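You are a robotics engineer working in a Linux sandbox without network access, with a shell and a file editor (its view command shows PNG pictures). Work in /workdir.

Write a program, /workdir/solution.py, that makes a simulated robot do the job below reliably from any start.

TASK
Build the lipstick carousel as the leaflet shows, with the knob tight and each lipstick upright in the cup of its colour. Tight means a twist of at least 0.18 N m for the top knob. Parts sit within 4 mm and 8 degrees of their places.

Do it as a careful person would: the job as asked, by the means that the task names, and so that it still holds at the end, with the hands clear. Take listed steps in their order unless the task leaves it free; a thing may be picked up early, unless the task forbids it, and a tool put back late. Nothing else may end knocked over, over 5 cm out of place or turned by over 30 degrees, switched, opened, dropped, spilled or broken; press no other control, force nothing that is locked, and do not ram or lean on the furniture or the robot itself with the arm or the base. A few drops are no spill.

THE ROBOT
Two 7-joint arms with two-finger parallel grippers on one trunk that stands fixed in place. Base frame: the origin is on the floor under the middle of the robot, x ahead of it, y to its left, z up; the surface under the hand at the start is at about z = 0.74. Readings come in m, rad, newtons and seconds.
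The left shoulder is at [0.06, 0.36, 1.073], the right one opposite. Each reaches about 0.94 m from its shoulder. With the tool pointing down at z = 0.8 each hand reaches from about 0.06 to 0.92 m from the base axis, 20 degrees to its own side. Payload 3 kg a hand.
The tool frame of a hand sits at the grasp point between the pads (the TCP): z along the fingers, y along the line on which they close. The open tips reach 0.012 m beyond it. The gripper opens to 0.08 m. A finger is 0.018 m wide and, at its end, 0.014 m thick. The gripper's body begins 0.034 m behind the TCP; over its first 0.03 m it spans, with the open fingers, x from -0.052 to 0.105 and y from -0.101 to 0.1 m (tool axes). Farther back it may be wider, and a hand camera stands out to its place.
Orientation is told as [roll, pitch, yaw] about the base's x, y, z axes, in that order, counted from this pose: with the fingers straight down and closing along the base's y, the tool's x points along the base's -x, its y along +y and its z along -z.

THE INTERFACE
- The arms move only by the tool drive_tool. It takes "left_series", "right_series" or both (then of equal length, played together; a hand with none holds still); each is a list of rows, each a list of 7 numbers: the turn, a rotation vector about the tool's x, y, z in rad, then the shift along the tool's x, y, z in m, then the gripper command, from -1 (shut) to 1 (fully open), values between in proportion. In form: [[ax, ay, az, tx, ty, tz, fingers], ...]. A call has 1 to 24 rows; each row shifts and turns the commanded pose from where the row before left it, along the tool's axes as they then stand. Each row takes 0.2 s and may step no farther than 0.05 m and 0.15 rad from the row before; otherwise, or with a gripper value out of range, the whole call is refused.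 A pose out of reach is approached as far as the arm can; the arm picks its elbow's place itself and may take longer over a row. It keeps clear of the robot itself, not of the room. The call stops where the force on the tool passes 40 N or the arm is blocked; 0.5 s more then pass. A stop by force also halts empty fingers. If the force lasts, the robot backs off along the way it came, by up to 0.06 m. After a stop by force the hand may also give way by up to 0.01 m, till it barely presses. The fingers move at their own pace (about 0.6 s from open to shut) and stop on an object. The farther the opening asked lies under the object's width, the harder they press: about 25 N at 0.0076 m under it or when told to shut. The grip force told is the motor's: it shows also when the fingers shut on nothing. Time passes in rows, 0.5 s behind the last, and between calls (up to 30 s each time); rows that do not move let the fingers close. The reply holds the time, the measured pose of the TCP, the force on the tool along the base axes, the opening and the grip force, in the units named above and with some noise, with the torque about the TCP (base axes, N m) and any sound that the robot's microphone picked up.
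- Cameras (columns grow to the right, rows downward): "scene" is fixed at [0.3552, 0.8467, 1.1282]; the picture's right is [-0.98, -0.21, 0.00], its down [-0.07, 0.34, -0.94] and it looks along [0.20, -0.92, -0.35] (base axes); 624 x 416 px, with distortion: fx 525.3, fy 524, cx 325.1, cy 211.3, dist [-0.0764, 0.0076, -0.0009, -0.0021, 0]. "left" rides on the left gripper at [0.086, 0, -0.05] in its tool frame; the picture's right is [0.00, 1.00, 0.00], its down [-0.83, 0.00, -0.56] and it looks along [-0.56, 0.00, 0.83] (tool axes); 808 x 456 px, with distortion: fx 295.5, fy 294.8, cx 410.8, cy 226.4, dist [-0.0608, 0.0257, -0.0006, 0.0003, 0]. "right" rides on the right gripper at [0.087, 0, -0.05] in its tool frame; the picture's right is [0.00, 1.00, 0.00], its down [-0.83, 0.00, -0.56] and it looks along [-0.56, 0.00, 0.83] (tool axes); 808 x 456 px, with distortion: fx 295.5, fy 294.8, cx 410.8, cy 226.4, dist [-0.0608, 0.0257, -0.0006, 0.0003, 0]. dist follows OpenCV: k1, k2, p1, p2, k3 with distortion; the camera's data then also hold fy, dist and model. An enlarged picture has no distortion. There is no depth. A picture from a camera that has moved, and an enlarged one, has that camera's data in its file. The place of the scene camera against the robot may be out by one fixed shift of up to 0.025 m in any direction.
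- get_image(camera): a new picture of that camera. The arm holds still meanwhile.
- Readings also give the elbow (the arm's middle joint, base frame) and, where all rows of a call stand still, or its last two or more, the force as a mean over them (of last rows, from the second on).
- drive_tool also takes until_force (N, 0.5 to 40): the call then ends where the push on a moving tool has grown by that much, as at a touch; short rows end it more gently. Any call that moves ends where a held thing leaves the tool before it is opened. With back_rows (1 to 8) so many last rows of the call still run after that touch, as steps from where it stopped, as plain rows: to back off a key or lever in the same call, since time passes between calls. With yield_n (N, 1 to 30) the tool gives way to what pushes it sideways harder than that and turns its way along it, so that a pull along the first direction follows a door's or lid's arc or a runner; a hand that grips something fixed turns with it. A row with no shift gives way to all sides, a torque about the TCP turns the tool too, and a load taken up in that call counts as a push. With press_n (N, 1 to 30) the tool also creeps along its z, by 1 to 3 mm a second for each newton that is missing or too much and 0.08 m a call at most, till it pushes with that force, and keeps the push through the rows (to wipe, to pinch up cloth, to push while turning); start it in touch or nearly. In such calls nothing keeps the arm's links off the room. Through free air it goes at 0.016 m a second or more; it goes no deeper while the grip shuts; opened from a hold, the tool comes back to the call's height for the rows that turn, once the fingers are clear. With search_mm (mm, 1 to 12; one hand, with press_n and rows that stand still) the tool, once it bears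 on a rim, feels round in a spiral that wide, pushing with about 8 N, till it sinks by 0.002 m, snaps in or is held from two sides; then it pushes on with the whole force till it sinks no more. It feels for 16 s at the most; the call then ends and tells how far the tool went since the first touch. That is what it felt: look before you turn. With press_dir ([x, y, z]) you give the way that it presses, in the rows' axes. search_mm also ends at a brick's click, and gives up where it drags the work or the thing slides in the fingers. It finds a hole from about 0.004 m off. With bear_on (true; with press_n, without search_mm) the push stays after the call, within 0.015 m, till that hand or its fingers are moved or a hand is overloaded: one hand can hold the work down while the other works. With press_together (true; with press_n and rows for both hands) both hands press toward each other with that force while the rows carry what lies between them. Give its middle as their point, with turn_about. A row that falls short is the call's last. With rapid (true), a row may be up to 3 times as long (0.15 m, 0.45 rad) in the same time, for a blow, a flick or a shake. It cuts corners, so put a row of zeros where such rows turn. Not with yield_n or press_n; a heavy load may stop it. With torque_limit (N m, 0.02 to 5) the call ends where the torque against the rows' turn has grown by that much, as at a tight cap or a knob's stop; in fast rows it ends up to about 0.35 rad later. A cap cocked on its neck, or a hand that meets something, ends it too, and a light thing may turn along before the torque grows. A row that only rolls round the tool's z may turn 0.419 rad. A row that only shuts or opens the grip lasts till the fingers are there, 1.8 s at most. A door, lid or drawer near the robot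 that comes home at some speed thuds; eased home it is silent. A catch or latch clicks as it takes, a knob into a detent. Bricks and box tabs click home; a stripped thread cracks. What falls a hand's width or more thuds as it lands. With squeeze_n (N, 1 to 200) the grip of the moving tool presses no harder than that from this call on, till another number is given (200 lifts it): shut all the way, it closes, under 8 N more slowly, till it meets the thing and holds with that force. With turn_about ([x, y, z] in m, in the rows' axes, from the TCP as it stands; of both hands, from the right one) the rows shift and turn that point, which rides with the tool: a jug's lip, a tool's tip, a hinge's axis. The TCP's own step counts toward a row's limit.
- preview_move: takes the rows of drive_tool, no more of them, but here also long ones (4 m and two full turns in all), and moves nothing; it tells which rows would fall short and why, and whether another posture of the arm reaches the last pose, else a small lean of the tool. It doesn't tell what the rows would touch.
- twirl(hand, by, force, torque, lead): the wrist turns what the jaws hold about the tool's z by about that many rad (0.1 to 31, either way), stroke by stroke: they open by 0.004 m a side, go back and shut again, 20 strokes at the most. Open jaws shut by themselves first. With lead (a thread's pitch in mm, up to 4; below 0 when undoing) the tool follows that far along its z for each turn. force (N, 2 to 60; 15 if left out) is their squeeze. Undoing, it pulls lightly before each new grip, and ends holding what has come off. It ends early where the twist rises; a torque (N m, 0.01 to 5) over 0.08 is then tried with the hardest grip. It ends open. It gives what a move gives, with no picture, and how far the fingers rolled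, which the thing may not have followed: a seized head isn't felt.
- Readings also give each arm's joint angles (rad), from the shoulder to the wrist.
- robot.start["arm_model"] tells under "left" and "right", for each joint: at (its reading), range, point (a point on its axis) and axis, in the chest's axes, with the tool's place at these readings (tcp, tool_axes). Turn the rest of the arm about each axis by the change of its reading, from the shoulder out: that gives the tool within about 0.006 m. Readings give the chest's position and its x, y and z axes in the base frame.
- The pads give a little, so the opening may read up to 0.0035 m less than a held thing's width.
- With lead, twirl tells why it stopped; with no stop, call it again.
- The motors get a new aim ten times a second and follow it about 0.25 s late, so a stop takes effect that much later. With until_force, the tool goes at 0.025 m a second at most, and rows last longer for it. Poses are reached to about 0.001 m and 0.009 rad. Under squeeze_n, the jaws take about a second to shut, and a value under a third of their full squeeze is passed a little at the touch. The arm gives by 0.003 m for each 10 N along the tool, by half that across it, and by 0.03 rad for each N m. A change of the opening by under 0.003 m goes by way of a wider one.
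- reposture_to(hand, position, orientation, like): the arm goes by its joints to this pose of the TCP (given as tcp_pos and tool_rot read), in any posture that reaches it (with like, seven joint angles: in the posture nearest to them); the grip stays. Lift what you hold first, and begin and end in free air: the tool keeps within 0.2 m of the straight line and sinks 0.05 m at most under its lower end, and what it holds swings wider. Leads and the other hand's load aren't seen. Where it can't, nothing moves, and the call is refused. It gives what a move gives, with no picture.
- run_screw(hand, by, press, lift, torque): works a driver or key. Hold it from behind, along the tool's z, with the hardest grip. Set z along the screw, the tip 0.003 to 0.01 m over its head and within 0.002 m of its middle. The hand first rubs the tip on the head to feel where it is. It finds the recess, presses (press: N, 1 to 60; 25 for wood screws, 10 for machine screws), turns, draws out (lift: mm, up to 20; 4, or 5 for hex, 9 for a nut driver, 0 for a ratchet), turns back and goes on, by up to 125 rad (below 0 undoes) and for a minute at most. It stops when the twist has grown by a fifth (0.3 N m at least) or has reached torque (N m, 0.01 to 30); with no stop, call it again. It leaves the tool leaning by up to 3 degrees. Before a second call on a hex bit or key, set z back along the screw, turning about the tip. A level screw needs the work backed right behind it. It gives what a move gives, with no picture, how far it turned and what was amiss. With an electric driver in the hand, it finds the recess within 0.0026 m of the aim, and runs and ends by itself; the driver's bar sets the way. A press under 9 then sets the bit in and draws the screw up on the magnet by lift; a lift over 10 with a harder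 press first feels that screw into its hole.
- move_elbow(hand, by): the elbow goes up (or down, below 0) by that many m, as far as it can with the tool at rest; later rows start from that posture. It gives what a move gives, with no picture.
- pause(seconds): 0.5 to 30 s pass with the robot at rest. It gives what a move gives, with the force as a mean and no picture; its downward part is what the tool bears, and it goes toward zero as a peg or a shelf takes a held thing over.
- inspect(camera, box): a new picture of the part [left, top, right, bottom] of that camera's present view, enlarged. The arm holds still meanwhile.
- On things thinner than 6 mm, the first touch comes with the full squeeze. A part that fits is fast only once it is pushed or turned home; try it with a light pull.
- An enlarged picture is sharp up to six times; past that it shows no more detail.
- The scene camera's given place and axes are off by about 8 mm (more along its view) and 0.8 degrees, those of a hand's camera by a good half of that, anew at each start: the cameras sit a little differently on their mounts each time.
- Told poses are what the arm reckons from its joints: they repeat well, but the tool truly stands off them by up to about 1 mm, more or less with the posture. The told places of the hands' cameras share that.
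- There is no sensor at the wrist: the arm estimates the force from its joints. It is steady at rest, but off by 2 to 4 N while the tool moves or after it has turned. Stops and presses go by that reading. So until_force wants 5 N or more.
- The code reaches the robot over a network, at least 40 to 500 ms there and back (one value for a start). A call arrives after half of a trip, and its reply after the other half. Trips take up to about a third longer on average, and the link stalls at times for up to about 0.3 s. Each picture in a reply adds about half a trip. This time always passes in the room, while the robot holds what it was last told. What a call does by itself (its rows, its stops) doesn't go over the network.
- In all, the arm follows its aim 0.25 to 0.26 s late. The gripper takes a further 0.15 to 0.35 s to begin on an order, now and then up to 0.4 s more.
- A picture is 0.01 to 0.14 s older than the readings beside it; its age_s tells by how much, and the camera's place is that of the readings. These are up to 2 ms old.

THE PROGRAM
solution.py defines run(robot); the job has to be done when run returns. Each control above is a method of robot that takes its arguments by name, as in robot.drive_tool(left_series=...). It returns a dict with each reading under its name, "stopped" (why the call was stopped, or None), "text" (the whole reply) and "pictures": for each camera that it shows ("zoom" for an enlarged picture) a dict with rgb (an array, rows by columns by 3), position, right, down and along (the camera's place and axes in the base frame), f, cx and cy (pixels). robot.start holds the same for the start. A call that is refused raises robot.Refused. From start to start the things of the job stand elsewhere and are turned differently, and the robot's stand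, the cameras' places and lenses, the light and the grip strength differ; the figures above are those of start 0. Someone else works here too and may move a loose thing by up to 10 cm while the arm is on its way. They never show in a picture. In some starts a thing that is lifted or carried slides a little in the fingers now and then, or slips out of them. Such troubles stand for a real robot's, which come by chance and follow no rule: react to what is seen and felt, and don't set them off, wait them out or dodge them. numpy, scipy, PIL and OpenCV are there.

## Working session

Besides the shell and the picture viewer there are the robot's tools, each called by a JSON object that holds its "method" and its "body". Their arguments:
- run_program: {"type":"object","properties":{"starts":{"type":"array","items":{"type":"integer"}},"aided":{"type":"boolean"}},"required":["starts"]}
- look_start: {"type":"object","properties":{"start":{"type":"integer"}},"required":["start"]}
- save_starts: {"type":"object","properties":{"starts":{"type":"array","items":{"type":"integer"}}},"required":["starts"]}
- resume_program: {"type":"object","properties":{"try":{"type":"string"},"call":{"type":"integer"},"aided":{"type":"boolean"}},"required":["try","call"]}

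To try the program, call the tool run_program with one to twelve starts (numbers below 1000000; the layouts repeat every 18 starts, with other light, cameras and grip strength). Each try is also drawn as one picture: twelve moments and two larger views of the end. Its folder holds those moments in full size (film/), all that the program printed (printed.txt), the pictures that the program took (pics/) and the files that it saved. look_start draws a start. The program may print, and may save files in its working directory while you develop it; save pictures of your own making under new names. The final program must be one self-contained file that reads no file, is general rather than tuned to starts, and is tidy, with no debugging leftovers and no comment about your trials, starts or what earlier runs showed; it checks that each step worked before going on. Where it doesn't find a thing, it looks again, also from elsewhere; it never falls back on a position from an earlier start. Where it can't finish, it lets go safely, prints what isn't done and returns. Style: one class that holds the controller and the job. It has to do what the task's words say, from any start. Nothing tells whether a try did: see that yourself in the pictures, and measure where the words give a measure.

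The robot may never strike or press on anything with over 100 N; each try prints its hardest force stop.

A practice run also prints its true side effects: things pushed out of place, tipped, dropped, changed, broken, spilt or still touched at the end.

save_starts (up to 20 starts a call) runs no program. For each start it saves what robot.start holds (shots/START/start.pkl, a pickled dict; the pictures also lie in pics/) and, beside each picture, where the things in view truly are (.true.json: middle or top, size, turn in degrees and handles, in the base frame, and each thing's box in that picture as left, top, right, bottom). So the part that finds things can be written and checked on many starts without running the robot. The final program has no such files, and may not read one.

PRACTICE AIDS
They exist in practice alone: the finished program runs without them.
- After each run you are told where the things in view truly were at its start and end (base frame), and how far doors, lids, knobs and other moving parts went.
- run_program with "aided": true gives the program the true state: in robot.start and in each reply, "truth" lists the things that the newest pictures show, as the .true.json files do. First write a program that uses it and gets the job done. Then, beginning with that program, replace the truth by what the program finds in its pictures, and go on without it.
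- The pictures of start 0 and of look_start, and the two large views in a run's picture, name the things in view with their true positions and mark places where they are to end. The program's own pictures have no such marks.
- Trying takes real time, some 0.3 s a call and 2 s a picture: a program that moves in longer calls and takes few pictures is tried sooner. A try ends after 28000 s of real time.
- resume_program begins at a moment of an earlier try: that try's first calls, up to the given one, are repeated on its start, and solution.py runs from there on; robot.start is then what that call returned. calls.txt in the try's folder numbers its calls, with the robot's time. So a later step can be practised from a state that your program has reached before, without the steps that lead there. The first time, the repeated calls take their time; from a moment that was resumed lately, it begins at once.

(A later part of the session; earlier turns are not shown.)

```bash
cd /workdir && grep -n "MISALIGN" solution.py && python -m pyflakes solution.py | head; cat src/40_job.py | sed -n 1,420p
```

```text
1495:                MISALIGN(self, arm)  #dev
1778:def MISALIGN(job, arm): pass
1781:def MISALIGN(job, arm):
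1784:        arm.hold = inv(pose(d) @ arm.load.pose) @ job.tool(arm); LOG('  MISALIGN', -d * 1000)
def within_reach(arm, tool):
    """The pose, shifted to or from the shoulder where the arm could not stretch or fold so far."""
    inward, stretch = (arm.shoulder - tool[:3, 3]) * (1, 1, 0), posture(arm, tool)[0]
    return pose(inward / norm(inward) * (stretch - np.clip(stretch, FOLDED, STRETCHED))) @ tool


def rows_for(path, opening):
    steps = [inv(before) @ after for before, after in pairwise(path)]
    fingers = np.clip(opening / 0.04 - 1, -1, 1)
    return np.round([[*turn_of(step), *step[:3, 3], fingers] for step in steps], 6).tolist()


def leg(arm, start, goal, pace):
    """Poses for the rows of a straight move that begins and ends gently."""
    marks = [between(arm, start, goal, share) for share in np.linspace(0, 1, 13)]
    steps = [inv(before) @ after for before, after in pairwise(marks)]
    rows = 12 * max(max(norm(step[:3, 3]) / pace, norm(turn_of(step)) / 0.14) for step in steps)
    speeds = [0.5, *[1] * int(np.ceil(rows - 1.2)), 0.55, 0.15]
    return [between(arm, start, goal, share) for share in np.cumsum(speeds) / sum(speeds)]


def viewpoint(spot, distance, yaw, slant):
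    """The tool's pose from which its camera looks at a spot, slanted from the vertical."""
    camera = pose(spot, yaw * UP) @ pose(turn=(0, -slant, 0)) @ DOWN @ spin(TURN / 4)
    return camera @ pose(-distance * UP) @ inv(CAMERA_MOUNT)


# ------------------------------------------------------------------------------ the job

# The left hand's first views, mirrored for the right one: x, y, distance, yaw, slant.
SURVEY = [(0.74, 0.36, 0.38, 0, 0.45), (0.6, 0.27, 0.42, -1.5, 0.6), (0.72, 0, 0.44, -0.4, 0.7),
          (0.48, 0.02, 0.36, -0.2, 0.35), (0.58, 0.22, 0.4, 1.2, 0.5), (0.46, 0.36, 0.36, 0, 0.3)]
NOOKS = [(0.86, 0.38), (0.86, -0.38), (0.7, 0), (0.52, 0.38), (0.52, -0.38), (0.4, 0)]
CALIBRATION = [0.004, 0.004, 0.008, 0.008, 0.008, 0.008, MM, MM, MM]
BRISK, GENTLE = 0.045, 0.003  # m for each row
CEILING = 1.12  # a height at which a hand may swing without meeting anything
STROKE = 1.9  # rad that the hand turns the knob, either side of the wrist's middle
PITCH, KNOB_HOME, KNOB_OPENING = 1.25 * MM, 154.4 * MM, 46 * MM
TIGHT = 0.18  # N m


def is_tight(twists):
    """Readings of the twist scatter, so those that only just suffice need more repeats."""
    return sum(twist >= TIGHT for twist in twists) >= (2 if max(twists) >= TIGHT + 0.07 else 4)


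class CarouselBuilder:
    """Controls both arms and builds the carousel. A step that fails raises RuntimeError."""

    def __init__(self, robot):
        self.robot, self.readings = robot, robot.start
        self.arms = [self.new_arm("left", 1), self.new_arm("right", -1)]
        self.things = [Record(name=name, shape=MODELS[name], pose=None, failures=[])
                       for name in [*MODELS, "bearing", *["divider"] * 3]]
        self.leaflet, self.base, self.large, self.small = self.named("leaflet", "base", "turntable")
        self.places = self.list_places()
        self.clutter = self.trays = self.bare = None  # maps of edges, trays and free surface
        self.step = None  # the transfer that is under way
        self.last_seen = []  # spots where things were lost from sight
        self.twists = [0]  # what the knob has taken in each gentle stroke

    def new_arm(self, name, side):
        picture = self.robot.start["pictures"][name]
        arm = Record(name=name, side=side, shoulder=np.array([0.06, 0.36 * side, 1.073]),
                     lens=lens_of(picture), frame=np.array(picture["rgb"].shape[1::-1]),
                     mount_error=np.eye(4), shift=np.zeros(3), bias=np.zeros(6), opening=0.08,
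                     rest=pose((0.35, 0.52 * side, 1.06)) @ DOWN, load=None, hold=None, stuck=False)
        self.match_readings(arm, picture)
        return arm

    def list_places(self):
        """The leaflet's steps. Seats are a part's possible poses on its carrier; it goes in by
        depth, and may be let go and slide the last stretch where the post keeps the hand off.
        """
        def place(name, carrier, seat, turns, depth, slide=0):
            return Record(name=name, carrier=carrier, depth=depth * MM, slide=slide * MM,
                          seats=[seat @ spin(k * TURN / turns) for k in range(turns)], thing=None)

        def on_post(name, height, turns=72):
            return place(name, self.base, raised(spin(TURN / 8), height * MM), turns,
                         164 - height, max(130 - height, 0))

        return [on_post("bearing", 16.8), on_post("large turntable", 25.8, 4),
                *(place("divider", self.large, spin(k * TURN / 4) @ pose((0.047, 0, 0.004)), 2, 42)
                  for k in range(4)),
                on_post("sleeve", 71.8), on_post("bearing", 93.8),
                on_post("small turntable", 102.8, 4), on_post("washer", 146.4),
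                on_post("knob", 161),
                *(place(shade + " lipstick", self.small, pose(cup_place(shade) * MM), 72, 20)
                  for shade in SHADES)]

    def named(self, *words):
        return [thing for thing in self.things if thing.name.endswith(words)]

    def standing(self):
        """The things whose poses are known, other than those in the hands."""
        return [thing for thing in self.things if thing.pose is not None
                and not among(thing, [arm.load for arm in self.arms])]

    def missing(self):
        return [thing.name for thing in self.things if thing.pose is None]

    def loose(self):
        """The parts that have not been put on the carousel."""
        return [thing for thing in self.named(*GRIPS)
                if not among(thing, [place.thing for place in self.places])]

    def loose_near(self, thing, radius):
        """The loose parts within a radius of a thing, the nearest first."""
        def distance(other):
            return norm((other.pose - thing.pose)[:2, 3])

        return sorted((other for other in self.loose() if distance(other) < radius), key=distance)

    def free_places(self, name):
        return [place for place in self.places if place.name == name and place.thing is None]

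    def decks(self):
        """The base and the turntables that are on it."""
        return [deck for deck in (self.base, self.large, self.small)
                if not among(deck, self.loose())]

    def other(self, arm):
        return self.arms[arm is self.arms[0]]

    # Moving the arms

    def tool(self, arm):
        told = pose(self.readings[arm.name + "_tcp_pos"],
                    Rotation.from_euler("xyz", self.readings[arm.name + "_tool_rot"]).as_rotvec())
        return pose(arm.shift) @ nudged(told @ DOWN, arm.bias)

    def match_readings(self, arm, picture):
        """Makes the readings of the tool's pose agree with the place told for its camera."""
        LOG('bias', arm.name, (told_camera(picture) @ inv(CAMERA_MOUNT) - pose(-arm.shift) @ self.tool(arm))[:3, 3] * 1000, turn_of(told_camera(picture) @ inv(CAMERA_MOUNT) @ inv(self.tool(arm))) * 1000)  #dev
        arm.bias = np.zeros(6)
        read, told = self.tool(arm), pose(arm.shift) @ told_camera(picture) @ inv(CAMERA_MOUNT)
        arm.bias = np.r_[(told - read)[:3, 3], turn_of(told @ inv(read))]

    def width(self, arm):
        return self.readings[arm.name + "_grip_width"]

    def drive(self, arm, path, **options):
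        """Takes the tool through a pose for each row; returns why it was stopped, if it was."""
        rows = rows_for([self.tool(arm), *path], arm.opening)
        for first in range(0, len(rows), 24):
            self.readings = self.robot.drive_tool(**{arm.name + "_series": rows[first:first + 24]},
                                                  **options)
            if arm.load is not None:
                self.check_load(arm)
            if self.readings["stopped"]:
                return self.readings["stopped"]
            if norm((path[:first + 24][-1] - self.tool(arm))[:3, 3]) > 0.03:
                arm.stuck = True
                return "it falls short of its pose"
        return ""

    def centre_load(self, arm):
        """Shut fingers have their load midway between them."""
        held = inv(self.tool(arm)) @ arm.load.pose
        held[1, 3] -= carried(held, self.step.grip.tips * UP)[1]
        arm.hold, arm.load.pose = inv(held), self.tool(arm) @ held

    def check_load(self, arm, excess=2 * MM):
        thing = arm.load
        thing.pose = self.tool(arm) @ inv(arm.hold)
        width = self.step.grip.width
        if not max(width - 4.5 * MM, 0.4 * MM) < self.width(arm) < width + excess:
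            arm.load = None
            self.set_fingers(arm, self.width(arm) + 0.01)
            raise RuntimeError(f"the {thing.name} does not sit in the fingers")

    def set_fingers(self, arm, opening):
        arm.opening = opening
        self.drive(arm, [self.tool(arm)] * 2)

    def glide(self, arm, *corners, pace=BRISK):
        """Moves through free air, straight from one pose to the next."""
        corners = [within_reach(arm, corner) for corner in corners]
        path = [within_reach(arm, frame) for start, goal in pairwise([self.tool(arm), *corners])
                if norm(goal - start) > 1e-4 for frame in leg(arm, start, goal, pace)]
        stopped = self.drive(arm, path + [corners[-1]])
        if stopped:
            raise RuntimeError(f"the {arm.name} arm was stopped: {stopped}")

    def settle(self, arm, goal, tolerance=1.2 * MM):
        """Moves to a pose near by and works off what the joints' friction leaves undone."""
        for _ in range(4):
            self.glide(arm, goal, pace=0.02)
            error = inv(goal) @ self.tool(arm)
            LOG('  settle', error[:3, 3] * 1000, turn_of(error) * 1000)  #dev
            if max(norm(error[:3, 3] * (1, 1, 0.3)), norm(turn_of(error)) / 15) < tolerance:
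                return
        if norm(error[:3, 3]) > 3 * MM:
            raise RuntimeError(f"the {arm.name} arm does not reach its pose")

    def lower(self, arm, goal):
        """Goes down until the tool touches; returns how far it stays above the goal."""
        self.drive(arm, leg(arm, self.tool(arm), goal, GENTLE), until_force=7)
        LOG('  lower', (self.tool(arm) - goal)[:3, 3] * 1000, self.readings['stopped'], self.readings[arm.name + '_force'])  #dev
        return (self.tool(arm) - goal)[2, 3]

    def feel_in(self, arm, goal):
        """Lets a load that bears on a rim feel round for the hole; returns the height left."""
        start = self.tool(arm)
        self.drive(arm, [start] * 3, press_n=8, search_mm=4, press_dir=(-start[2, :3]).tolist())
        LOG('  feel', (self.tool(arm) - start)[:3, 3] * 1000, (self.tool(arm) - goal)[:3, 3] * 1000)  #dev
        return (self.tool(arm) - goal)[2, 3]

    def unwind(self, arm):
        """Lifts an arm that is stuck or has wound up its shoulder, and gives it a fresh posture."""
        angles, start = arm.name + "_joint angles", self.tool(arm)
        if arm.stuck or (arm.load is None and abs(self.readings[angles][2]) > 2):
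            LOG('  unwind', arm.name, arm.stuck, start[:3, 3], self.readings[angles], self.readings['t'])  #dev
            high = within_reach(arm, raised(start, CEILING - start[2, 3]))
            self.drive(arm, [within_reach(arm, frame) for frame in leg(arm, start, high, BRISK)])
            arm.stuck = False
            if self.tool(arm)[2, 3] > CEILING - 0.1:
                with suppress(self.robot.Refused):
                    self.readings = self.robot.reposture_to(
                        hand=arm.name, position=[0.45, 0.5 * arm.side, CEILING],
                        orientation=[0, 0, 0], like=list(self.robot.start[angles]))
            LOG('  unwind', self.tool(arm)[:3, 3], self.readings[angles], self.readings['t'])  #dev

    def raise_elbow(self, arm):
        """Brings the elbow back up where turns of the wrist have swung it aside."""
        across = wrist_frame(arm, self.tool(arm)[:3, 3], -UP)[:3, 1]
        if abs((self.readings[arm.name + "_elbow"] - arm.shoulder) @ across) > 0.12:
            LOG('  elbow', self.readings[arm.name + "_elbow"], self.readings[arm.name + '_joint angles'])  #dev
            self.readings = self.robot.move_elbow(hand=arm.name, by=0.15)
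            LOG('  elbow', self.readings[arm.name + "_elbow"], self.readings[arm.name + '_joint angles'])  #dev

    def travel(self, arm, goal, stay_high=False):
        """Moves over everything that stands on the table, and then down to a pose."""
        self.unwind(arm)
        self.raise_elbow(arm)
        start, goal, other = self.tool(arm), within_reach(arm, goal), self.other(arm)
        way = [between(arm, start, goal, share) for share in np.linspace(0, 1, 25)]
        if min(norm((frame - self.tool(other))[:2, 3]) for frame in way[12:]) < 0.29:
            farther = max(other.side * (goal - other.rest)[1, 3] + 0.29, 0)
            self.glide(other, pose((0, other.side * farther, 0)) @ other.rest)
        heights = relief(self.standing(), wide=True).clip(TABLE + 0.075)
        load = [] if arm.load is None else [carried(inv(arm.hold), arm.load.shape.cloud)]
        top = 0.025 + max(frame[2, 3] + intrusion(heights, arm, frame, self.width(arm), load=load)
                          for frame in way)
        corners = [raised(frame, max(top - frame[2, 3], 0)) for frame in (start, goal)]
        self.glide(arm, *corners, *[goal] * (not stay_high))

    def stand_by(self, arm):
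        """Brings a hand to where it is clear of the work and its camera sees the carousel."""
        spot = self.base.pose[:3, 3] * (1, 1, 0) + (max(0.4 - self.base.pose[0, 3], 0), 0, 1.03)
        goal = pose(spot, -arm.side * TURN / 4 * UP) @ pose((-0.38, 0, 0), (0, -0.26, 0)) @ DOWN
        if norm((goal - self.tool(arm))[:3, 3]) > 0.02:
            arm.opening = 0.08
            self.travel(arm, goal, stay_high=True)

    # Looking

    def look(self, arm, spot=None, radius=None):
        """A new view from a hand's camera, enlarged to a radius about a spot if one is given."""
        if spot is None:
            picture = self.robot.get_image(camera=arm.name)["pictures"][arm.name]
        else:
            ray = arm.lens @ carried(inv(self.tool(arm) @ CAMERA_MOUNT @ arm.mount_error), spot)
            half = arm.frame * np.clip(radius * arm.lens[1, 1] / ray[2] / arm.frame[1], 1 / 12, 0.5)
            middle = np.clip(ray[:2] / ray[2], half, arm.frame - half)
            limits = [round(limit) for limit in (*(middle - half), *(middle + half))]
            picture = self.robot.inspect(camera=arm.name, box=limits)["pictures"]["zoom"]
        self.match_readings(arm, picture)
        screens = [Record(shape=gripper(round(self.width(hand) / MM)), pose=self.tool(hand))
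                   for hand in self.arms]
        screens += [Record(shape=hand.load.shape, pose=hand.load.pose)
                    for hand in self.arms if hand.load is not None]
        return TAG(make_view(picture, arm, screens), picture)  #dev
        return make_view(picture, arm, screens)

    def survey(self):
        """Looks over the table, calibrates the cameras on the large parts and finds the rest."""
        views = []
        for arm in self.arms:
            other = self.other(arm)
            self.glide(other, other.rest)
            for x, y, distance, yaw, slant in SURVEY:
                spot = x, y * arm.side, TABLE
                self.glide(arm, viewpoint(spot, distance, yaw * arm.side, slant))
                views.append(self.look(arm))
            arm.table_tone = table_tone(views[-len(SURVEY):])
        search(self.named("base", "turntable"), views, [], spread=0.015, least=0.05)
        self.calibrate(views, 0.015)
        for thing in self.things:
            thing.pose = None
        search([self.leaflet], views, [], spread=0.05, least=0.3)
        self.search_missing(views, WORK_AREA, fallen=False)
        if self.leaflet.pose is None or self.base.pose is None:
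            raise RuntimeError("the leaflet or the base is not to be seen")
        self.calibrate(views, 0.004)
        evidence = evidence_maps(views, self.standing(), WORK_AREA)
        table, tray = (evidence(TRAY, list(COLOURS).index(name)) for name in ("table", "tray"))
        self.clutter = abs(evidence(TRAY + MM, None))
        self.trays, self.bare = tray > np.maximum(0.97 * table, 0.3), table - self.clutter > 0.35
        for thing in self.things:  #dev
            SHOW('survey', thing, views, self)  #dev
        LOG('arms', [(a.mount_error[:3, 3] * 1000, turn_of(a.mount_error) * 1000, a.shift * 1000) for a in self.arms])  #dev

    def calibrate(self, views, spread):
        if self.base.pose is not None:
            self.base.pose[2, 3] = TABLE
        groups = [([thing], table_slack(thing, rise=(0.3 if thing is self.base else 3) * MM))
                  for thing in self.standing()]
        fit(groups, views, self.standing(), spread, [(arm, CALIBRATION) for arm in self.arms])

    def search_missing(self, views, area, fallen):
        SNAP('search_missing', self, views, area)  #dev
        for words in (("base", "turntable"), ("divider", "lipstick"),
                      ("bearing", "sleeve", "washer", "knob")):
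            missing = [thing for thing in self.named(*words) if thing.pose is None]
            if missing:
                search(missing, views, self.standing(), area, fallen=fallen)

    def look_around(self, spot):
        """Views of a spot from three sides, and the area that they cover."""
        arm, views = self.arms[int(spot[1] < 0)], []
        arm.opening = 0.08
        for yaw in np.arctan2(spot[1] - arm.shoulder[1], spot[0]) + np.array([-0.9, 0, 0.9]):
            tools = {slant: viewpoint(spot, 0.35, yaw, slant) for slant in (0.6, 0.45, 0.3, 0.15)}
            easiest = min(tools, key=lambda slant: strain(arm, tools[slant]) - slant)
            self.travel(arm, tools[easiest], stay_high=True)
            views.append(self.look(arm))
        return views, np.add.outer(spot[:2], (-0.22, 0.22))

    def lose(self, thing):
        if thing.pose is not None:
            self.last_seen.append(thing.pose[:2, 3])
        thing.pose = None

    def find_missing(self):
        """Looks where things were last seen, and then all over, until every one is found."""
        nooks = list(NOOKS)
        for _ in range(2 * len(NOOKS)):
            if not self.missing() or not self.last_seen + nooks:
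                break
            views, area = self.look_around((*(self.last_seen or nooks).pop(0), TABLE))
            for thing in self.loose():
                if thing.pose is not None:
                    seen = match(thing, views, self.standing())
                    if seen.shown > 1 and seen.score < 0.15:
                        SHOW('gone', thing, views, self)  #dev
                        self.lose(thing)
            sought = [thing for thing in self.things if thing.pose is None]
            self.search_missing(views, area, fallen=True)
            for thing in sought:
                if thing.name == "divider" and thing.pose is not None and is_lying(thing):
                    self.find_top_edge(views[-1].arm, thing)
                SHOW('found', thing, views, self)  #dev
        self.last_seen = []
        if self.missing():
            raise RuntimeError("not to be seen: " + ", ".join(self.missing()))

    def find_top_edge(self, arm, divider):
        """Only its rounded corners, seen enlarged, tell which way round a fallen divider lies."""
        shape, twin = divider.shape, copy(divider)
        twin.pose = divider.pose @ pose(shape.height * UP) @ DOWN
        views = [self.look(arm, carried(divider.pose, shape.middle), shape.size + 0.012)]
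        for part in (divider, twin):
            fit([([part], [2 * MM, 2 * MM, 0.3 * MM, 0.01, 0.01, 0.03])], views, [], 0.004)
        LOG('  top edge', match(divider, views, []).edge, match(twin, views, []).edge)  #dev
        divider.pose = max((divider, twin), key=lambda part: match(part, views, []).edge).pose

    def find_carousel(self):
        """Finds the carousel anew by its uppermost deck; returns the views of it."""
        top = self.decks()[-1]
        views, area = self.look_around(top.pose[:3, 3])
        found = Record(name=top.name, pose=None)
        search([found], views, [self.leaflet], area, least=0.3, level=top.pose[2, 3])
        if found.pose is not None:
            LOG('carousel moved', (found.pose - top.pose)[:3, 3] * 1000)  #dev
            top.pose = self.nearest_twin(top, found.pose, views)
            self.base.pose[:2, 3] = found.pose[:2, 3]
        self.track(views[0].arm, views)
        return views

    def nearest_twin(self, deck, frame, views):
        """Of the poses in which a deck looks as in this one, that which its parts bear out."""
        seats = [(place.thing.shape, place.seats[0]) for place in self.places
                 if place.carrier is deck and place.thing is not None]

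        def merit(twin):
            parts = [Record(shape=shape, pose=twin @ seat) for shape, seat in seats]
            return (sum(is_seen(part, views, [deck]) for part in parts),
                    -abs(yaw_of(inv(deck.pose) @ twin)))

        angles = np.arange(0, TURN, deck.shape.period or TURN)
        return max((frame @ spin(angle) for angle in angles), key=merit)

    def look_at_load(self, arm):
        return self.look(arm, arm.load.pose[:3, 3], arm.load.shape.size + 0.035)

    def load_slack(self, arm):
        """How a load may slide and swing in the fingers; a flat side lies square to the pads."""
        swivel = 0.006 if arm.load.name == "divider" else 0.02 * bool(arm.load.shape.period)
        return slack_along(self.tool(arm), [0.004, MM, 0.004, 0.01, 0.06, swivel])

    def watch(self, arm, spot):
        """The other hand's view of a spot on the carousel."""
        return self.look(self.other(arm), spot - 0.22 * (spot[2] - TABLE) * UP, 0.095)

    def track(self, arm, views):
        """Follows the carousel, which slides and turns freely, and the hand's load. The last
        view's camera may be out by a little.
        """
        SNAP('track', self, arm, views, None)  #dev
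        self.base.pose[2, 3] = TABLE
        self.reseat(self.places)
        decks = self.decks()
        drift = 0.5 * MM if arm.load is self.large else 1.5 * MM  # it hides the base from its hand
        groups = [(decks, [drift, drift, MM, 0, 0, 0]),
                  *(([deck], [0.3 * MM] * 3 + [0, 0, 0.05]) for deck in decks[1:])]
        views[-1].arm = copy(views[-1].arm)
        cameras = [(views[-1].arm, [0] * 6 + [1.5 * MM] * 3)]
        fit(groups, views, self.standing(), 0.006, cameras)
python3.13: No module named pyflakes
```

{"method": "run_program", "body": {"starts": [267,260,252,204,261,263,253,254,214,257,265], "aided": true}}

```text
start 267: the program ran to its end; ended at 677 s after 298 calls; force stops 0; side effects: none; picture: runs/032_start267/film.png
truly, at the start (base frame, m): carousel base middle [0.292, -0.098, 0.822], turned -106.0 degrees; divider middle [0.343, -0.38, 0.766], turned -90.0 degrees; divider middle [0.381, -0.38, 0.766], turned -90.0 degrees; divider middle [0.419, -0.38, 0.766], turned -90.0 degrees; divider middle [0.457, -0.38, 0.766], turned -90.0 degrees; new red lipstick middle [0.288, -0.398, 0.776], turned 72.0 degrees; new orange lipstick middle [0.524, -0.113, 0.776], turned 162.0 degrees; new beige lipstick middle [0.481, -0.135, 0.776], turned 107.0 degrees; new pink lipstick middle [0.436, -0.16, 0.776], turned 110.0 degrees; new purple lipstick middle [0.622, -0.409, 0.776], turned 154.0 degrees; new brown lipstick middle [0.281, -0.49, 0.776], turned 88.0 degrees; thrust bearing middle [0.297, 0.086, 0.744], turned 67.0 degrees; large pink turntable middle [0.422, 0.302, 0.768], turned -87.0 degrees; spacer sleeve middle [0.671, 0.194, 0.751], turned 177.0 degrees; thrust bearing middle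 [0.531, 0.015, 0.744], turned 136.0 degrees; small cream turntable middle [0.378, -0.49, 0.761], turned 6.0 degrees
truly, at the end (base frame, m): carousel base middle [0.291, -0.097, 0.822], turned -106.0 degrees; divider middle [0.318, -0.134, 0.791], turned 125.0 degrees; divider middle [0.329, -0.07, 0.791], turned -144.0 degrees; divider middle [0.264, -0.058, 0.791], turned 125.0 degrees; divider middle [0.252, -0.124, 0.791], turned -145.0 degrees; new red lipstick middle [0.288, -0.398, 0.776], turned 72.0 degrees; new orange lipstick middle [0.524, -0.113, 0.776], turned 162.0 degrees; new beige lipstick middle [0.481, -0.135, 0.776], turned 107.0 degrees; new pink lipstick middle [0.436, -0.16, 0.776], turned 110.0 degrees; new purple lipstick middle [0.622, -0.409, 0.776], turned 154.0 degrees; new brown lipstick middle [0.281, -0.49, 0.776], turned 88.0 degrees; thrust bearing middle [0.291, -0.097, 0.762], turned 77.0 degrees; large pink turntable middle [0.291, -0.096, 0.789], turned -145.0 degrees; spacer sleeve middle [0.291, -0.096, 0.823], turned -145.0 degrees; thrust bearing middle [0.291, -0.097, 0.839], turned 52.0 degrees; small cream turntable middle [0.291, -0.097, 0.864], turned 43.0 degrees
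The carousel is built; the knob took a twist of 0.30 N m.

start 260: the program ran to its end; ended at 709 s after 359 calls; force stops 0; side effects: none; picture: runs/032_start260/film.png
truly, at the start (base frame, m): carousel base middle [0.586, -0.082, 0.822], turned 87.0 degrees; divider middle [0.443, -0.43, 0.766], turned -90.0 degrees; divider middle [0.481, -0.43, 0.766], turned -90.0 degrees; divider middle [0.519, -0.43, 0.766], turned -90.0 degrees; divider middle [0.557, -0.43, 0.766], turned -90.0 degrees; new red lipstick middle [0.386, -0.452, 0.776], turned -134.0 degrees; new orange lipstick middle [0.402, -0.541, 0.776], turned 155.0 degrees; new beige lipstick middle [0.673, -0.277, 0.776], turned 90.0 degrees; new pink lipstick middle [0.553, -0.512, 0.776], turned -147.0 degrees; new purple lipstick middle [0.362, -0.311, 0.776], turned 26.0 degrees; new brown lipstick middle [0.406, -0.124, 0.776], turned 154.0 degrees; thrust bearing middle [0.392, -0.068, 0.744], turned -114.0 degrees; large pink turntable middle [0.493, 0.281, 0.768], turned -98.0 degrees; spacer sleeve middle [0.482, -0.155, 0.751], turned -25.0 degrees; thrust bearing middle [0.758, 0.177, 0.744], turned 140.0 degrees; small cream turntable middle [0.483, -0.308, 0.766], turned -70.0 degrees
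truly, at the end (base frame, m): carousel base middle [0.612, -0.158, 0.822], turned 87.0 degrees; divider middle [0.578, -0.127, 0.791], turned -44.0 degrees; divider middle [0.58, -0.192, 0.791], turned 46.0 degrees; divider middle [0.644, -0.126, 0.791], turned -134.0 degrees; divider middle [0.645, -0.191, 0.791], turned 136.0 degrees; new red lipstick middle [0.386, -0.452, 0.776], turned -134.0 degrees; new orange lipstick middle [0.402, -0.541, 0.776], turned 155.0 degrees; new beige lipstick middle [0.673, -0.277, 0.776], turned 90.0 degrees; new pink lipstick middle [0.553, -0.512, 0.776], turned -147.0 degrees; new purple lipstick middle [0.362, -0.311, 0.776], turned 26.0 degrees; new brown lipstick middle [0.406, -0.124, 0.776], turned 154.0 degrees; large pink turntable middle [0.612, -0.159, 0.789], turned -44.0 degrees; spacer sleeve middle [0.612, -0.159, 0.823], turned 11.0 degrees; thrust bearing middle [0.612, -0.159, 0.839], turned 117.0 degrees; small cream turntable middle [0.612, -0.158, 0.864], turned -45.0 degrees; black collar middle [0.612, -0.158, 0.891], turned -102.0 degrees
Setback: the carousel is not where it was
Setback: the bearing does not sit in the fingers
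The carousel is built; the knob took a twist of 0.30 N m.

start 252: the program ran to its end; ended at 664 s after 319 calls; force stops 0; side effects: none; picture: runs/032_start252/film.png
truly, at the start (base frame, m): carousel base middle [0.641, -0.056, 0.822], turned -89.0 degrees; divider middle [0.543, -0.38, 0.766], turned -90.0 degrees; divider middle [0.581, -0.38, 0.766], turned -90.0 degrees; divider middle [0.619, -0.38, 0.766], turned -90.0 degrees; divider middle [0.657, -0.38, 0.766], turned -90.0 degrees; new red lipstick middle [0.689, -0.237, 0.781], turned 163.0 degrees; new orange lipstick middle [0.658, -0.484, 0.776], turned -57.0 degrees; new beige lipstick middle [0.725, -0.48, 0.776], turned 178.0 degrees; new pink lipstick middle [0.481, -0.275, 0.776], turned 79.0 degrees; new purple lipstick middle [0.754, -0.086, 0.776], turned -95.0 degrees; new brown lipstick middle [0.572, -0.469, 0.776], turned -8.0 degrees; thrust bearing middle [0.505, 0.031, 0.744], turned 25.0 degrees; large pink turntable middle [0.621, 0.268, 0.768], turned -92.0 degrees; spacer sleeve middle [0.614, 0.397, 0.751], turned 169.0 degrees; thrust bearing middle [0.483, -0.101, 0.744], turned -105.0 degrees; small cream turntable middle [0.583, -0.258, 0.766], turned -70.0 degrees
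truly, at the end (base frame, m): carousel base middle [0.645, -0.049, 0.822], turned -73.0 degrees; divider middle [0.665, -0.007, 0.791], turned 65.0 degrees; divider middle [0.689, -0.069, 0.791], turned 156.0 degrees; divider middle [0.603, -0.029, 0.791], turned 155.0 degrees; divider middle [0.626, -0.091, 0.791], turned 65.0 degrees; new red lipstick middle [0.689, -0.237, 0.781], turned 163.0 degrees; new orange lipstick middle [0.658, -0.484, 0.776], turned -57.0 degrees; new beige lipstick middle [0.725, -0.48, 0.776], turned 178.0 degrees; new pink lipstick middle [0.481, -0.275, 0.776], turned 79.0 degrees; new purple lipstick middle [0.754, -0.086, 0.776], turned -95.0 degrees; new brown lipstick middle [0.572, -0.469, 0.776], turned -8.0 degrees; large pink turntable middle [0.645, -0.049, 0.789], turned -25.0 degrees; spacer sleeve middle [0.645, -0.049, 0.823], turned -131.0 degrees; small cream turntable middle [0.645, -0.049, 0.864], turned -32.0 degrees; black collar middle [0.645, -0.049, 0.891], turned -2.0 degrees; top knob middle [0.645, -0.049, 0.913], turned -143.0 degrees
The carousel is built; the knob took a twist of 0.30 N m.

start 204: the program ran to its end; ended at 649 s after 313 calls; force stops 0; side effects: none; picture: runs/032_start204/film.png
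truly, at the start (base frame, m): carousel base middle [0.602, -0.045, 0.822], turned -13.0 degrees; divider middle [0.435, -0.473, 0.766], turned -84.0 degrees; divider middle [0.473, -0.469, 0.766], turned -84.0 degrees; divider middle [0.511, -0.465, 0.766], turned -84.0 degrees; divider middle [0.549, -0.46, 0.766], turned -84.0 degrees; new red lipstick middle [0.557, -0.312, 0.781], turned 180.0 degrees; new orange lipstick middle [0.546, -0.192, 0.776], turned 78.0 degrees; new beige lipstick middle [0.728, -0.41, 0.776], turned 28.0 degrees; new pink lipstick middle [0.579, -0.15, 0.776], turned -140.0 degrees; new purple lipstick middle [0.75, -0.361, 0.776], turned 112.0 degrees; new brown lipstick middle [0.68, -0.184, 0.776], turned -43.0 degrees; thrust bearing middle [0.366, 0.118, 0.744], turned -36.0 degrees; large pink turntable middle [0.505, 0.23, 0.768], turned -90.0 degrees; spacer sleeve middle [0.39, 0.036, 0.751], turned 133.0 degrees; thrust bearing middle [0.45, -0.118, 0.744], turned -123.0 degrees; small cream turntable middle [0.462, -0.347, 0.766], turned -64.0 degrees
truly, at the end (base frame, m): carousel base middle [0.602, -0.047, 0.822], turned -14.0 degrees; divider middle [0.569, -0.082, 0.791], turned -133.0 degrees; divider middle [0.568, -0.016, 0.791], turned 136.0 degrees; divider middle [0.633, -0.013, 0.791], turned -133.0 degrees; divider middle [0.635, -0.078, 0.791], turned -43.0 degrees; new red lipstick middle [0.557, -0.312, 0.781], turned 180.0 degrees; new orange lipstick middle [0.546, -0.192, 0.776], turned 78.0 degrees; new beige lipstick middle [0.728, -0.41, 0.776], turned 28.0 degrees; new pink lipstick middle [0.579, -0.15, 0.776], turned -140.0 degrees; new purple lipstick middle [0.75, -0.361, 0.776], turned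 112.0 degrees; new brown lipstick middle [0.68, -0.184, 0.776], turned -43.0 degrees; thrust bearing middle [0.601, -0.047, 0.762], turned 67.0 degrees; large pink turntable middle [0.601, -0.047, 0.789], turned 47.0 degrees; spacer sleeve middle [0.602, -0.047, 0.823], turned -145.0 degrees; thrust bearing middle [0.602, -0.047, 0.839], turned -78.0 degrees; small cream turntable middle [0.602, -0.048, 0.864], turned -44.0 degrees
The carousel is built; the knob took a twist of 0.30 N m.

start 261: the program ran to its end; ended at 798 s after 332 calls; force stops 0; side effects: none; picture: runs/032_start261/film.png
truly, at the start (base frame, m): carousel base middle [0.569, -0.022, 0.822], turned 163.0 degrees; divider middle [0.599, -0.407, 0.766], turned -90.0 degrees; divider middle [0.637, -0.406, 0.766], turned -90.0 degrees; divider middle [0.675, -0.406, 0.766], turned -90.0 degrees; divider middle [0.713, -0.406, 0.766], turned -90.0 degrees; new red lipstick middle [0.821, -0.144, 0.776], turned 168.0 degrees; new orange lipstick middle [0.59, -0.13, 0.776], turned -174.0 degrees; new beige lipstick middle [0.533, -0.374, 0.776], turned 133.0 degrees; new pink lipstick middle [0.699, -0.111, 0.776], turned -3.0 degrees; new purple lipstick middle [0.755, -0.098, 0.776], turned 107.0 degrees; new brown lipstick middle [0.689, -0.04, 0.776], turned 75.0 degrees; thrust bearing middle [0.69, 0.061, 0.744], turned -28.0 degrees; large pink turntable middle [0.656, 0.29, 0.768], turned -91.0 degrees; spacer sleeve middle [0.558, 0.086, 0.751], turned 94.0 degrees; thrust bearing middle [0.791, -0.031, 0.744], turned -67.0 degrees; small cream turntable middle [0.638, -0.284, 0.766], turned -70.0 degrees
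truly, at the end (base frame, m): carousel base middle [0.566, -0.024, 0.822], turned 162.0 degrees; divider middle [0.532, 0.007, 0.791], turned 136.0 degrees; divider middle [0.534, -0.06, 0.791], turned -133.0 degrees; divider middle [0.597, 0.009, 0.791], turned 47.0 degrees; divider middle [0.6, -0.056, 0.791], turned -43.0 degrees; new red lipstick middle [0.821, -0.144, 0.776], turned 168.0 degrees; new orange lipstick middle [0.59, -0.13, 0.776], turned -174.0 degrees; new beige lipstick middle [0.533, -0.374, 0.776], turned 133.0 degrees; new pink lipstick middle [0.699, -0.111, 0.776], turned -3.0 degrees; new purple lipstick middle [0.755, -0.098, 0.776], turned 107.0 degrees; new brown lipstick middle [0.689, -0.04, 0.776], turned 75.0 degrees; thrust bearing middle [0.567, -0.024, 0.839], turned 22.0 degrees; large pink turntable middle [0.566, -0.025, 0.789], turned -43.0 degrees; spacer sleeve middle [0.567, -0.024, 0.823], turned 170.0 degrees; small cream turntable middle [0.567, -0.024, 0.864], turned -36.0 degrees; black collar middle [0.566, -0.024, 0.891], turned -143.0 degrees
Setback: the sleeve does not sit in the fingers
The carousel is built; the knob took a twist of 0.30 N m.

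start 263: the program ran to its end; ended at 736 s after 350 calls; force stops 0; side effects: none; picture: runs/032_start263/film.png
truly, at the start (base frame, m): carousel base middle [0.603, 0.084, 0.822], turned 80.0 degrees; divider middle [0.505, -0.275, 0.766], turned -89.0 degrees; divider middle [0.543, -0.274, 0.766], turned -89.0 degrees; divider middle [0.581, -0.273, 0.766], turned -89.0 degrees; divider middle [0.619, -0.272, 0.766], turned -89.0 degrees; new red lipstick middle [0.445, 0.024, 0.776], turned -114.0 degrees; new orange lipstick middle [0.485, 0.076, 0.776], turned -61.0 degrees; new beige lipstick middle [0.592, -0.363, 0.776], turned 82.0 degrees; new pink lipstick middle [0.543, -0.371, 0.776], turned -96.0 degrees; new purple lipstick middle [0.676, 0.197, 0.776], turned -80.0 degrees; new brown lipstick middle [0.698, -0.05, 0.776], turned 18.0 degrees; thrust bearing middle [0.758, 0.427, 0.744], turned 61.0 degrees; large pink turntable middle [0.502, 0.379, 0.768], turned -87.0 degrees; spacer sleeve middle [0.472, 0.147, 0.751], turned -95.0 degrees; thrust bearing middle [0.499, -0.032, 0.744], turned 37.0 degrees; small cream turntable middle [0.543, -0.152, 0.766], turned -69.0 degrees
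truly, at the end (base frame, m): carousel base middle [0.605, 0.086, 0.822], turned 80.0 degrees; divider middle [0.567, 0.061, 0.791], turned -146.0 degrees; divider middle [0.645, 0.112, 0.791], turned 34.0 degrees; divider middle [0.632, 0.047, 0.791], turned -56.0 degrees; divider middle [0.579, 0.125, 0.791], turned 124.0 degrees; new red lipstick middle [0.445, 0.024, 0.776], turned -114.0 degrees; new orange lipstick middle [0.485, 0.076, 0.776], turned -61.0 degrees; new beige lipstick middle [0.592, -0.363, 0.776], turned 82.0 degrees; new pink lipstick middle [0.543, -0.371, 0.776], turned -96.0 degrees; new purple lipstick middle [0.676, 0.197, 0.776], turned -80.0 degrees; new brown lipstick middle [0.698, -0.05, 0.776], turned 18.0 degrees; large pink turntable middle [0.605, 0.086, 0.789], turned 124.0 degrees; spacer sleeve middle [0.606, 0.086, 0.823], turned -100.0 degrees; small cream turntable middle [0.605, 0.086, 0.864], turned -44.0 degrees; black collar middle [0.606, 0.086, 0.891], turned -21.0 degrees; top knob middle [0.605, 0.086, 0.914], turned 110.0 degrees
Setback: the knob does not sit in the fingers
The carousel is built; the knob took a twist of 0.30 N m.

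start 253: the program ran to its end; ended at 1100 s after 589 calls; force stops 0; side effects: none; picture: runs/032_start253/film.png
truly, at the start (base frame, m): carousel base middle [0.493, 0.13, 0.822], turned -142.0 degrees; divider middle [0.493, -0.28, 0.766], turned -90.0 degrees; divider middle [0.531, -0.28, 0.766], turned -90.0 degrees; divider middle [0.569, -0.28, 0.766], turned -90.0 degrees; divider middle [0.607, -0.28, 0.766], turned -90.0 degrees; new red lipstick middle [0.516, -0.377, 0.776], turned 51.0 degrees; new orange lipstick middle [0.664, -0.395, 0.776], turned -129.0 degrees; new beige lipstick middle [0.711, 0.003, 0.776], turned 69.0 degrees; new pink lipstick middle [0.741, -0.211, 0.776], turned -180.0 degrees; new purple lipstick middle [0.723, -0.13, 0.776], turned 126.0 degrees; new brown lipstick middle [0.56, -0.056, 0.776], turned 52.0 degrees; thrust bearing middle [0.646, -0.011, 0.744], turned 68.0 degrees; large pink turntable middle [0.556, 0.391, 0.768], turned -90.0 degrees; spacer sleeve middle [0.556, -0.007, 0.751], turned -44.0 degrees; thrust bearing middle [0.826, 0.338, 0.744], turned 73.0 degrees; small cream turntable middle [0.533, -0.158, 0.766], turned -70.0 degrees
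truly, at the end (base frame, m): carousel base middle [0.494, 0.128, 0.822], turned -141.0 degrees; divider middle [0.529, 0.099, 0.791], turned -40.0 degrees; divider middle [0.523, 0.164, 0.791], turned 50.0 degrees; divider middle [0.457, 0.158, 0.791], turned 140.0 degrees; divider middle [0.463, 0.091, 0.791], turned -130.0 degrees; new red lipstick middle [0.516, -0.377, 0.776], turned 51.0 degrees; new orange lipstick middle [0.664, -0.395, 0.776], turned -129.0 degrees; new beige lipstick middle [0.711, 0.003, 0.776], turned 69.0 degrees; new pink lipstick middle [0.741, -0.211, 0.776], turned -180.0 degrees; new purple lipstick middle [0.723, -0.13, 0.776], turned 126.0 degrees; new brown lipstick middle [0.56, -0.056, 0.776], turned 52.0 degrees; large pink turntable middle [0.493, 0.128, 0.789], turned -40.0 degrees; spacer sleeve middle [0.493, 0.128, 0.823], turned -127.0 degrees; small cream turntable middle [0.493, 0.129, 0.864], turned -46.0 degrees; black collar middle [0.494, 0.128, 0.891], turned 154.0 degrees; top knob middle [0.463, 0.16, 0.874], turned 73.0 degrees
Setback: the knob is not seen in its place
Setback: not to be seen: knob
Setback: not to be seen: knob
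Setback: not to be seen: knob
Setback: not to be seen: knob
Setback: not to be seen: knob
Setback: not to be seen: knob
Not done: knob

start 254: the program ran to its end; ended at 764 s after 344 calls; force stops 0; side effects: none; picture: runs/032_start254/film.png
truly, at the start (base frame, m): carousel base middle [0.468, 0.11, 0.822], turned 83.0 degrees; divider middle [0.393, -0.23, 0.766], turned -90.0 degrees; divider middle [0.431, -0.23, 0.766], turned -90.0 degrees; divider middle [0.469, -0.23, 0.766], turned -90.0 degrees; divider middle [0.507, -0.23, 0.766], turned -90.0 degrees; new red lipstick middle [0.32, -0.307, 0.776], turned 102.0 degrees; new orange lipstick middle [0.389, 0.24, 0.776], turned -22.0 degrees; new beige lipstick middle [0.542, -0.354, 0.776], turned -119.0 degrees; new pink lipstick middle [0.622, 0.012, 0.776], turned -98.0 degrees; new purple lipstick middle [0.617, 0.239, 0.776], turned 80.0 degrees; new brown lipstick middle [0.368, 0.035, 0.776], turned -108.0 degrees; thrust bearing middle [0.557, 0.254, 0.744], turned -99.0 degrees; large pink turntable middle [0.466, 0.428, 0.768], turned -92.0 degrees; spacer sleeve middle [0.327, 0.396, 0.751], turned -55.0 degrees; thrust bearing middle [0.364, 0.102, 0.744], turned 90.0 degrees; small cream turntable middle [0.468, -0.113, 0.766], turned -101.0 degrees
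truly, at the end (base frame, m): carousel base middle [0.532, 0.06, 0.822], turned 85.0 degrees; divider middle [0.563, 0.025, 0.791], turned -48.0 degrees; divider middle [0.497, 0.029, 0.791], turned -138.0 degrees; divider middle [0.566, 0.092, 0.791], turned 42.0 degrees; divider middle [0.501, 0.095, 0.791], turned 132.0 degrees; new red lipstick middle [0.32, -0.307, 0.776], turned 102.0 degrees; new orange lipstick middle [0.389, 0.24, 0.776], turned -22.0 degrees; new beige lipstick middle [0.542, -0.354, 0.776], turned -119.0 degrees; new pink lipstick middle [0.622, 0.012, 0.776], turned -98.0 degrees; new purple lipstick middle [0.617, 0.239, 0.776], turned 80.0 degrees; new brown lipstick middle [0.368, 0.035, 0.776], turned -108.0 degrees; thrust bearing middle [0.532, 0.06, 0.839], turned -82.0 degrees; large pink turntable middle [0.531, 0.06, 0.789], turned 132.0 degrees; spacer sleeve middle [0.531, 0.06, 0.823], turned -99.0 degrees; thrust bearing middle [0.532, 0.061, 0.762], turned -178.0 degrees; small cream turntable middle [0.532, 0.06, 0.864], turned -126.0 degrees
Setback: the carousel is not where it was
The carousel is built; the knob took a twist of 0.30 N m.

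start 214: the program ran to its end; ended at 512 s after 245 calls; force stops 0; side effects: ca tray r is still touched; picture: runs/032_start214/film.png
truly, at the start (base frame, m): carousel base middle [0.595, 0.022, 0.822], turned 36.0 degrees; divider middle [0.443, -0.33, 0.766], turned -90.0 degrees; divider middle [0.481, -0.33, 0.766], turned -90.0 degrees; divider middle [0.519, -0.33, 0.766], turned -90.0 degrees; divider middle [0.557, -0.33, 0.766], turned -90.0 degrees; new red lipstick middle [0.488, -0.188, 0.781], turned 145.0 degrees; new orange lipstick middle [0.491, -0.268, 0.781], turned 73.0 degrees; new beige lipstick middle [0.699, -0.445, 0.776], turned -6.0 degrees; new pink lipstick middle [0.374, -0.241, 0.776], turned -91.0 degrees; new purple lipstick middle [0.374, -0.332, 0.776], turned -89.0 degrees; new brown lipstick middle [0.586, -0.154, 0.781], turned -17.0 degrees; thrust bearing middle [0.44, 0.018, 0.744], turned -60.0 degrees; large pink turntable middle [0.505, 0.33, 0.768], turned -90.0 degrees; spacer sleeve middle [0.638, 0.272, 0.756], turned -120.0 degrees; thrust bearing middle [0.456, 0.149, 0.744], turned 35.0 degrees; small cream turntable middle [0.552, -0.477, 0.761], turned 170.0 degrees
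truly, at the end (base frame, m): carousel base middle [0.595, 0.022, 0.822], turned 36.0 degrees; divider middle [0.406, -0.336, 0.748], turned -86.0 degrees; divider middle [0.481, -0.336, 0.766], turned -90.0 degrees; divider middle [0.519, -0.33, 0.766], turned -90.0 degrees; divider middle [0.557, -0.33, 0.766], turned -90.0 degrees; new red lipstick middle [0.488, -0.188, 0.781], turned 145.0 degrees; new orange lipstick middle [0.491, -0.268, 0.781], turned 73.0 degrees; new beige lipstick middle [0.699, -0.445, 0.776], turned -6.0 degrees; new pink lipstick middle [0.374, -0.241, 0.776], turned -91.0 degrees; new purple lipstick middle [0.374, -0.332, 0.776], turned -89.0 degrees; new brown lipstick middle [0.586, -0.154, 0.781], turned -17.0 degrees; thrust bearing middle [0.44, 0.018, 0.744], turned -60.0 degrees; large pink turntable middle [0.505, 0.33, 0.768], turned -90.0 degrees; spacer sleeve middle [0.638, 0.272, 0.756], turned -120.0 degrees; thrust bearing middle [0.456, 0.149, 0.744], turned 35.0 degrees; small cream turntable middle [0.552, -0.477, 0.761], turned 170.0 degrees

start 257: the program ran to its end; ended at 437 s after 191 calls; force stops 1, the hardest at 40 N; side effects: none; picture: runs/032_start257/film.png
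truly, at the start (base frame, m): carousel base middle [0.661, 0.035, 0.822], turned -86.0 degrees; divider middle [0.55, -0.267, 0.766], turned -101.0 degrees; divider middle [0.587, -0.274, 0.766], turned -101.0 degrees; divider middle [0.624, -0.282, 0.766], turned -101.0 degrees; divider middle [0.662, -0.289, 0.766], turned -101.0 degrees; new red lipstick middle [0.709, 0.165, 0.776], turned 37.0 degrees; new orange lipstick middle [0.485, -0.231, 0.776], turned -96.0 degrees; new beige lipstick middle [0.537, 0.015, 0.776], turned -171.0 degrees; new pink lipstick middle [0.575, -0.393, 0.776], turned -177.0 degrees; new purple lipstick middle [0.47, -0.162, 0.776], turned 48.0 degrees; new brown lipstick middle [0.479, -0.007, 0.776], turned 97.0 degrees; thrust bearing middle [0.505, 0.07, 0.744], turned 153.0 degrees; large pink turntable middle [0.605, 0.382, 0.768], turned -90.0 degrees; spacer sleeve middle [0.925, 0.333, 0.751], turned -156.0 degrees; thrust bearing middle [0.633, 0.177, 0.744], turned 5.0 degrees; small cream turntable middle [0.612, -0.155, 0.766], turned -81.0 degrees
truly, at the end (base frame, m): carousel base middle [0.661, 0.035, 0.822], turned -86.0 degrees; divider middle [0.542, -0.272, 0.766], turned -102.0 degrees; divider middle [0.581, -0.272, 0.766], turned -102.0 degrees; divider middle [0.507, -0.514, 0.761], turned -36.0 degrees; divider middle [0.718, -0.414, 0.761], turned 142.0 degrees; new red lipstick middle [0.709, 0.165, 0.776], turned 37.0 degrees; new orange lipstick middle [0.485, -0.231, 0.776], turned -96.0 degrees; new beige lipstick middle [0.537, 0.015, 0.776], turned -171.0 degrees; new pink lipstick middle [0.575, -0.393, 0.776], turned -177.0 degrees; new purple lipstick middle [0.47, -0.162, 0.776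], turned 48.0 degrees; new brown lipstick middle [0.479, -0.007, 0.776], turned 97.0 degrees; thrust bearing middle [0.505, 0.07, 0.744], turned 153.0 degrees; large pink turntable middle [0.605, 0.382, 0.768], turned -90.0 degrees; spacer sleeve middle [0.925, 0.333, 0.751], turned -156.0 degrees; thrust bearing middle [0.633, 0.177, 0.744], turned 5.0 degrees; small cream turntable middle [0.607, -0.153, 0.766], turned -82.0 degrees

start 265: the program crashed; ended at 595 s after 265 calls; force stops 0; side effects: none; picture: runs/032_start265/film.png
truly, at the start (base frame, m): carousel base middle [0.672, 0.044, 0.822], turned -83.0 degrees; divider middle [0.543, -0.28, 0.766], turned -90.0 degrees; divider middle [0.581, -0.28, 0.766], turned -90.0 degrees; divider middle [0.619, -0.28, 0.766], turned -90.0 degrees; divider middle [0.657, -0.28, 0.766], turned -90.0 degrees; new red lipstick middle [0.738, -0.405, 0.776], turned 117.0 degrees; new orange lipstick middle [0.513, 0.157, 0.776], turned 23.0 degrees; new beige lipstick middle [0.771, -0.055, 0.776], turned -136.0 degrees; new pink lipstick middle [0.66, -0.414, 0.776], turned -99.0 degrees; new purple lipstick middle [0.682, -0.168, 0.781], turned 45.0 degrees; new brown lipstick middle [0.542, -0.042, 0.776], turned -121.0 degrees; thrust bearing middle [0.802, 0.522, 0.744], turned -45.0 degrees; large pink turntable middle [0.615, 0.375, 0.768], turned -90.0 degrees; spacer sleeve middle [0.751, 0.205, 0.751], turned -110.0 degrees; thrust bearing middle [0.523, 0.077, 0.744], turned 35.0 degrees; small cream turntable middle [0.583, -0.158, 0.766], turned -70.0 degrees
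truly, at the end (base frame, m): carousel base middle [0.672, 0.044, 0.822], turned -83.0 degrees; divider middle [0.816, -0.283, 0.761], turned -128.0 degrees; divider middle [0.564, -0.291, 0.759], turned -90.0 degrees; divider middle [0.617, -0.28, 0.766], turned -90.0 degrees; divider middle [0.505, -0.434, 0.761], turned 92.0 degrees; new red lipstick middle [0.738, -0.405, 0.776], turned 117.0 degrees; new orange lipstick middle [0.513, 0.157, 0.776], turned 23.0 degrees; new beige lipstick middle [0.771, -0.055, 0.776], turned -136.0 degrees; new pink lipstick middle [0.66, -0.414, 0.776], turned -99.0 degrees; new purple lipstick middle [0.68, -0.168, 0.781], turned 45.0 degrees; new brown lipstick middle [0.542, -0.042, 0.776], turned -121.0 degrees; thrust bearing middle [0.802, 0.522, 0.744], turned -45.0 degrees; large pink turntable middle [0.615, 0.375, 0.768], turned -90.0 degrees; spacer sleeve middle [0.751, 0.205, 0.751], turned -110.0 degrees; thrust bearing middle [0.523, 0.077, 0.744], turned 35.0 degrees; small cream turntable middle [0.581, -0.158, 0.766], turned -70.0 degrees
Traceback (most recent call last):
  File "solution.py", line 1815, in run
    fallen = [t for t in job.loose() if is_lying(t)]
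                                        ~~~~~~~~^^^
  File "solution.py", line 64, in is_lying
    return lean_of(thing.pose) > TURN / 8
           ~~~~~~~^^^^^^^^^^^^
  File "solution.py", line 60, in lean_of
    return np.arccos(np.clip(frame[2, 2], -1, 1))
                             ~~~~~^^^^^^
TypeError: 'NoneType' object is not subscriptable
```

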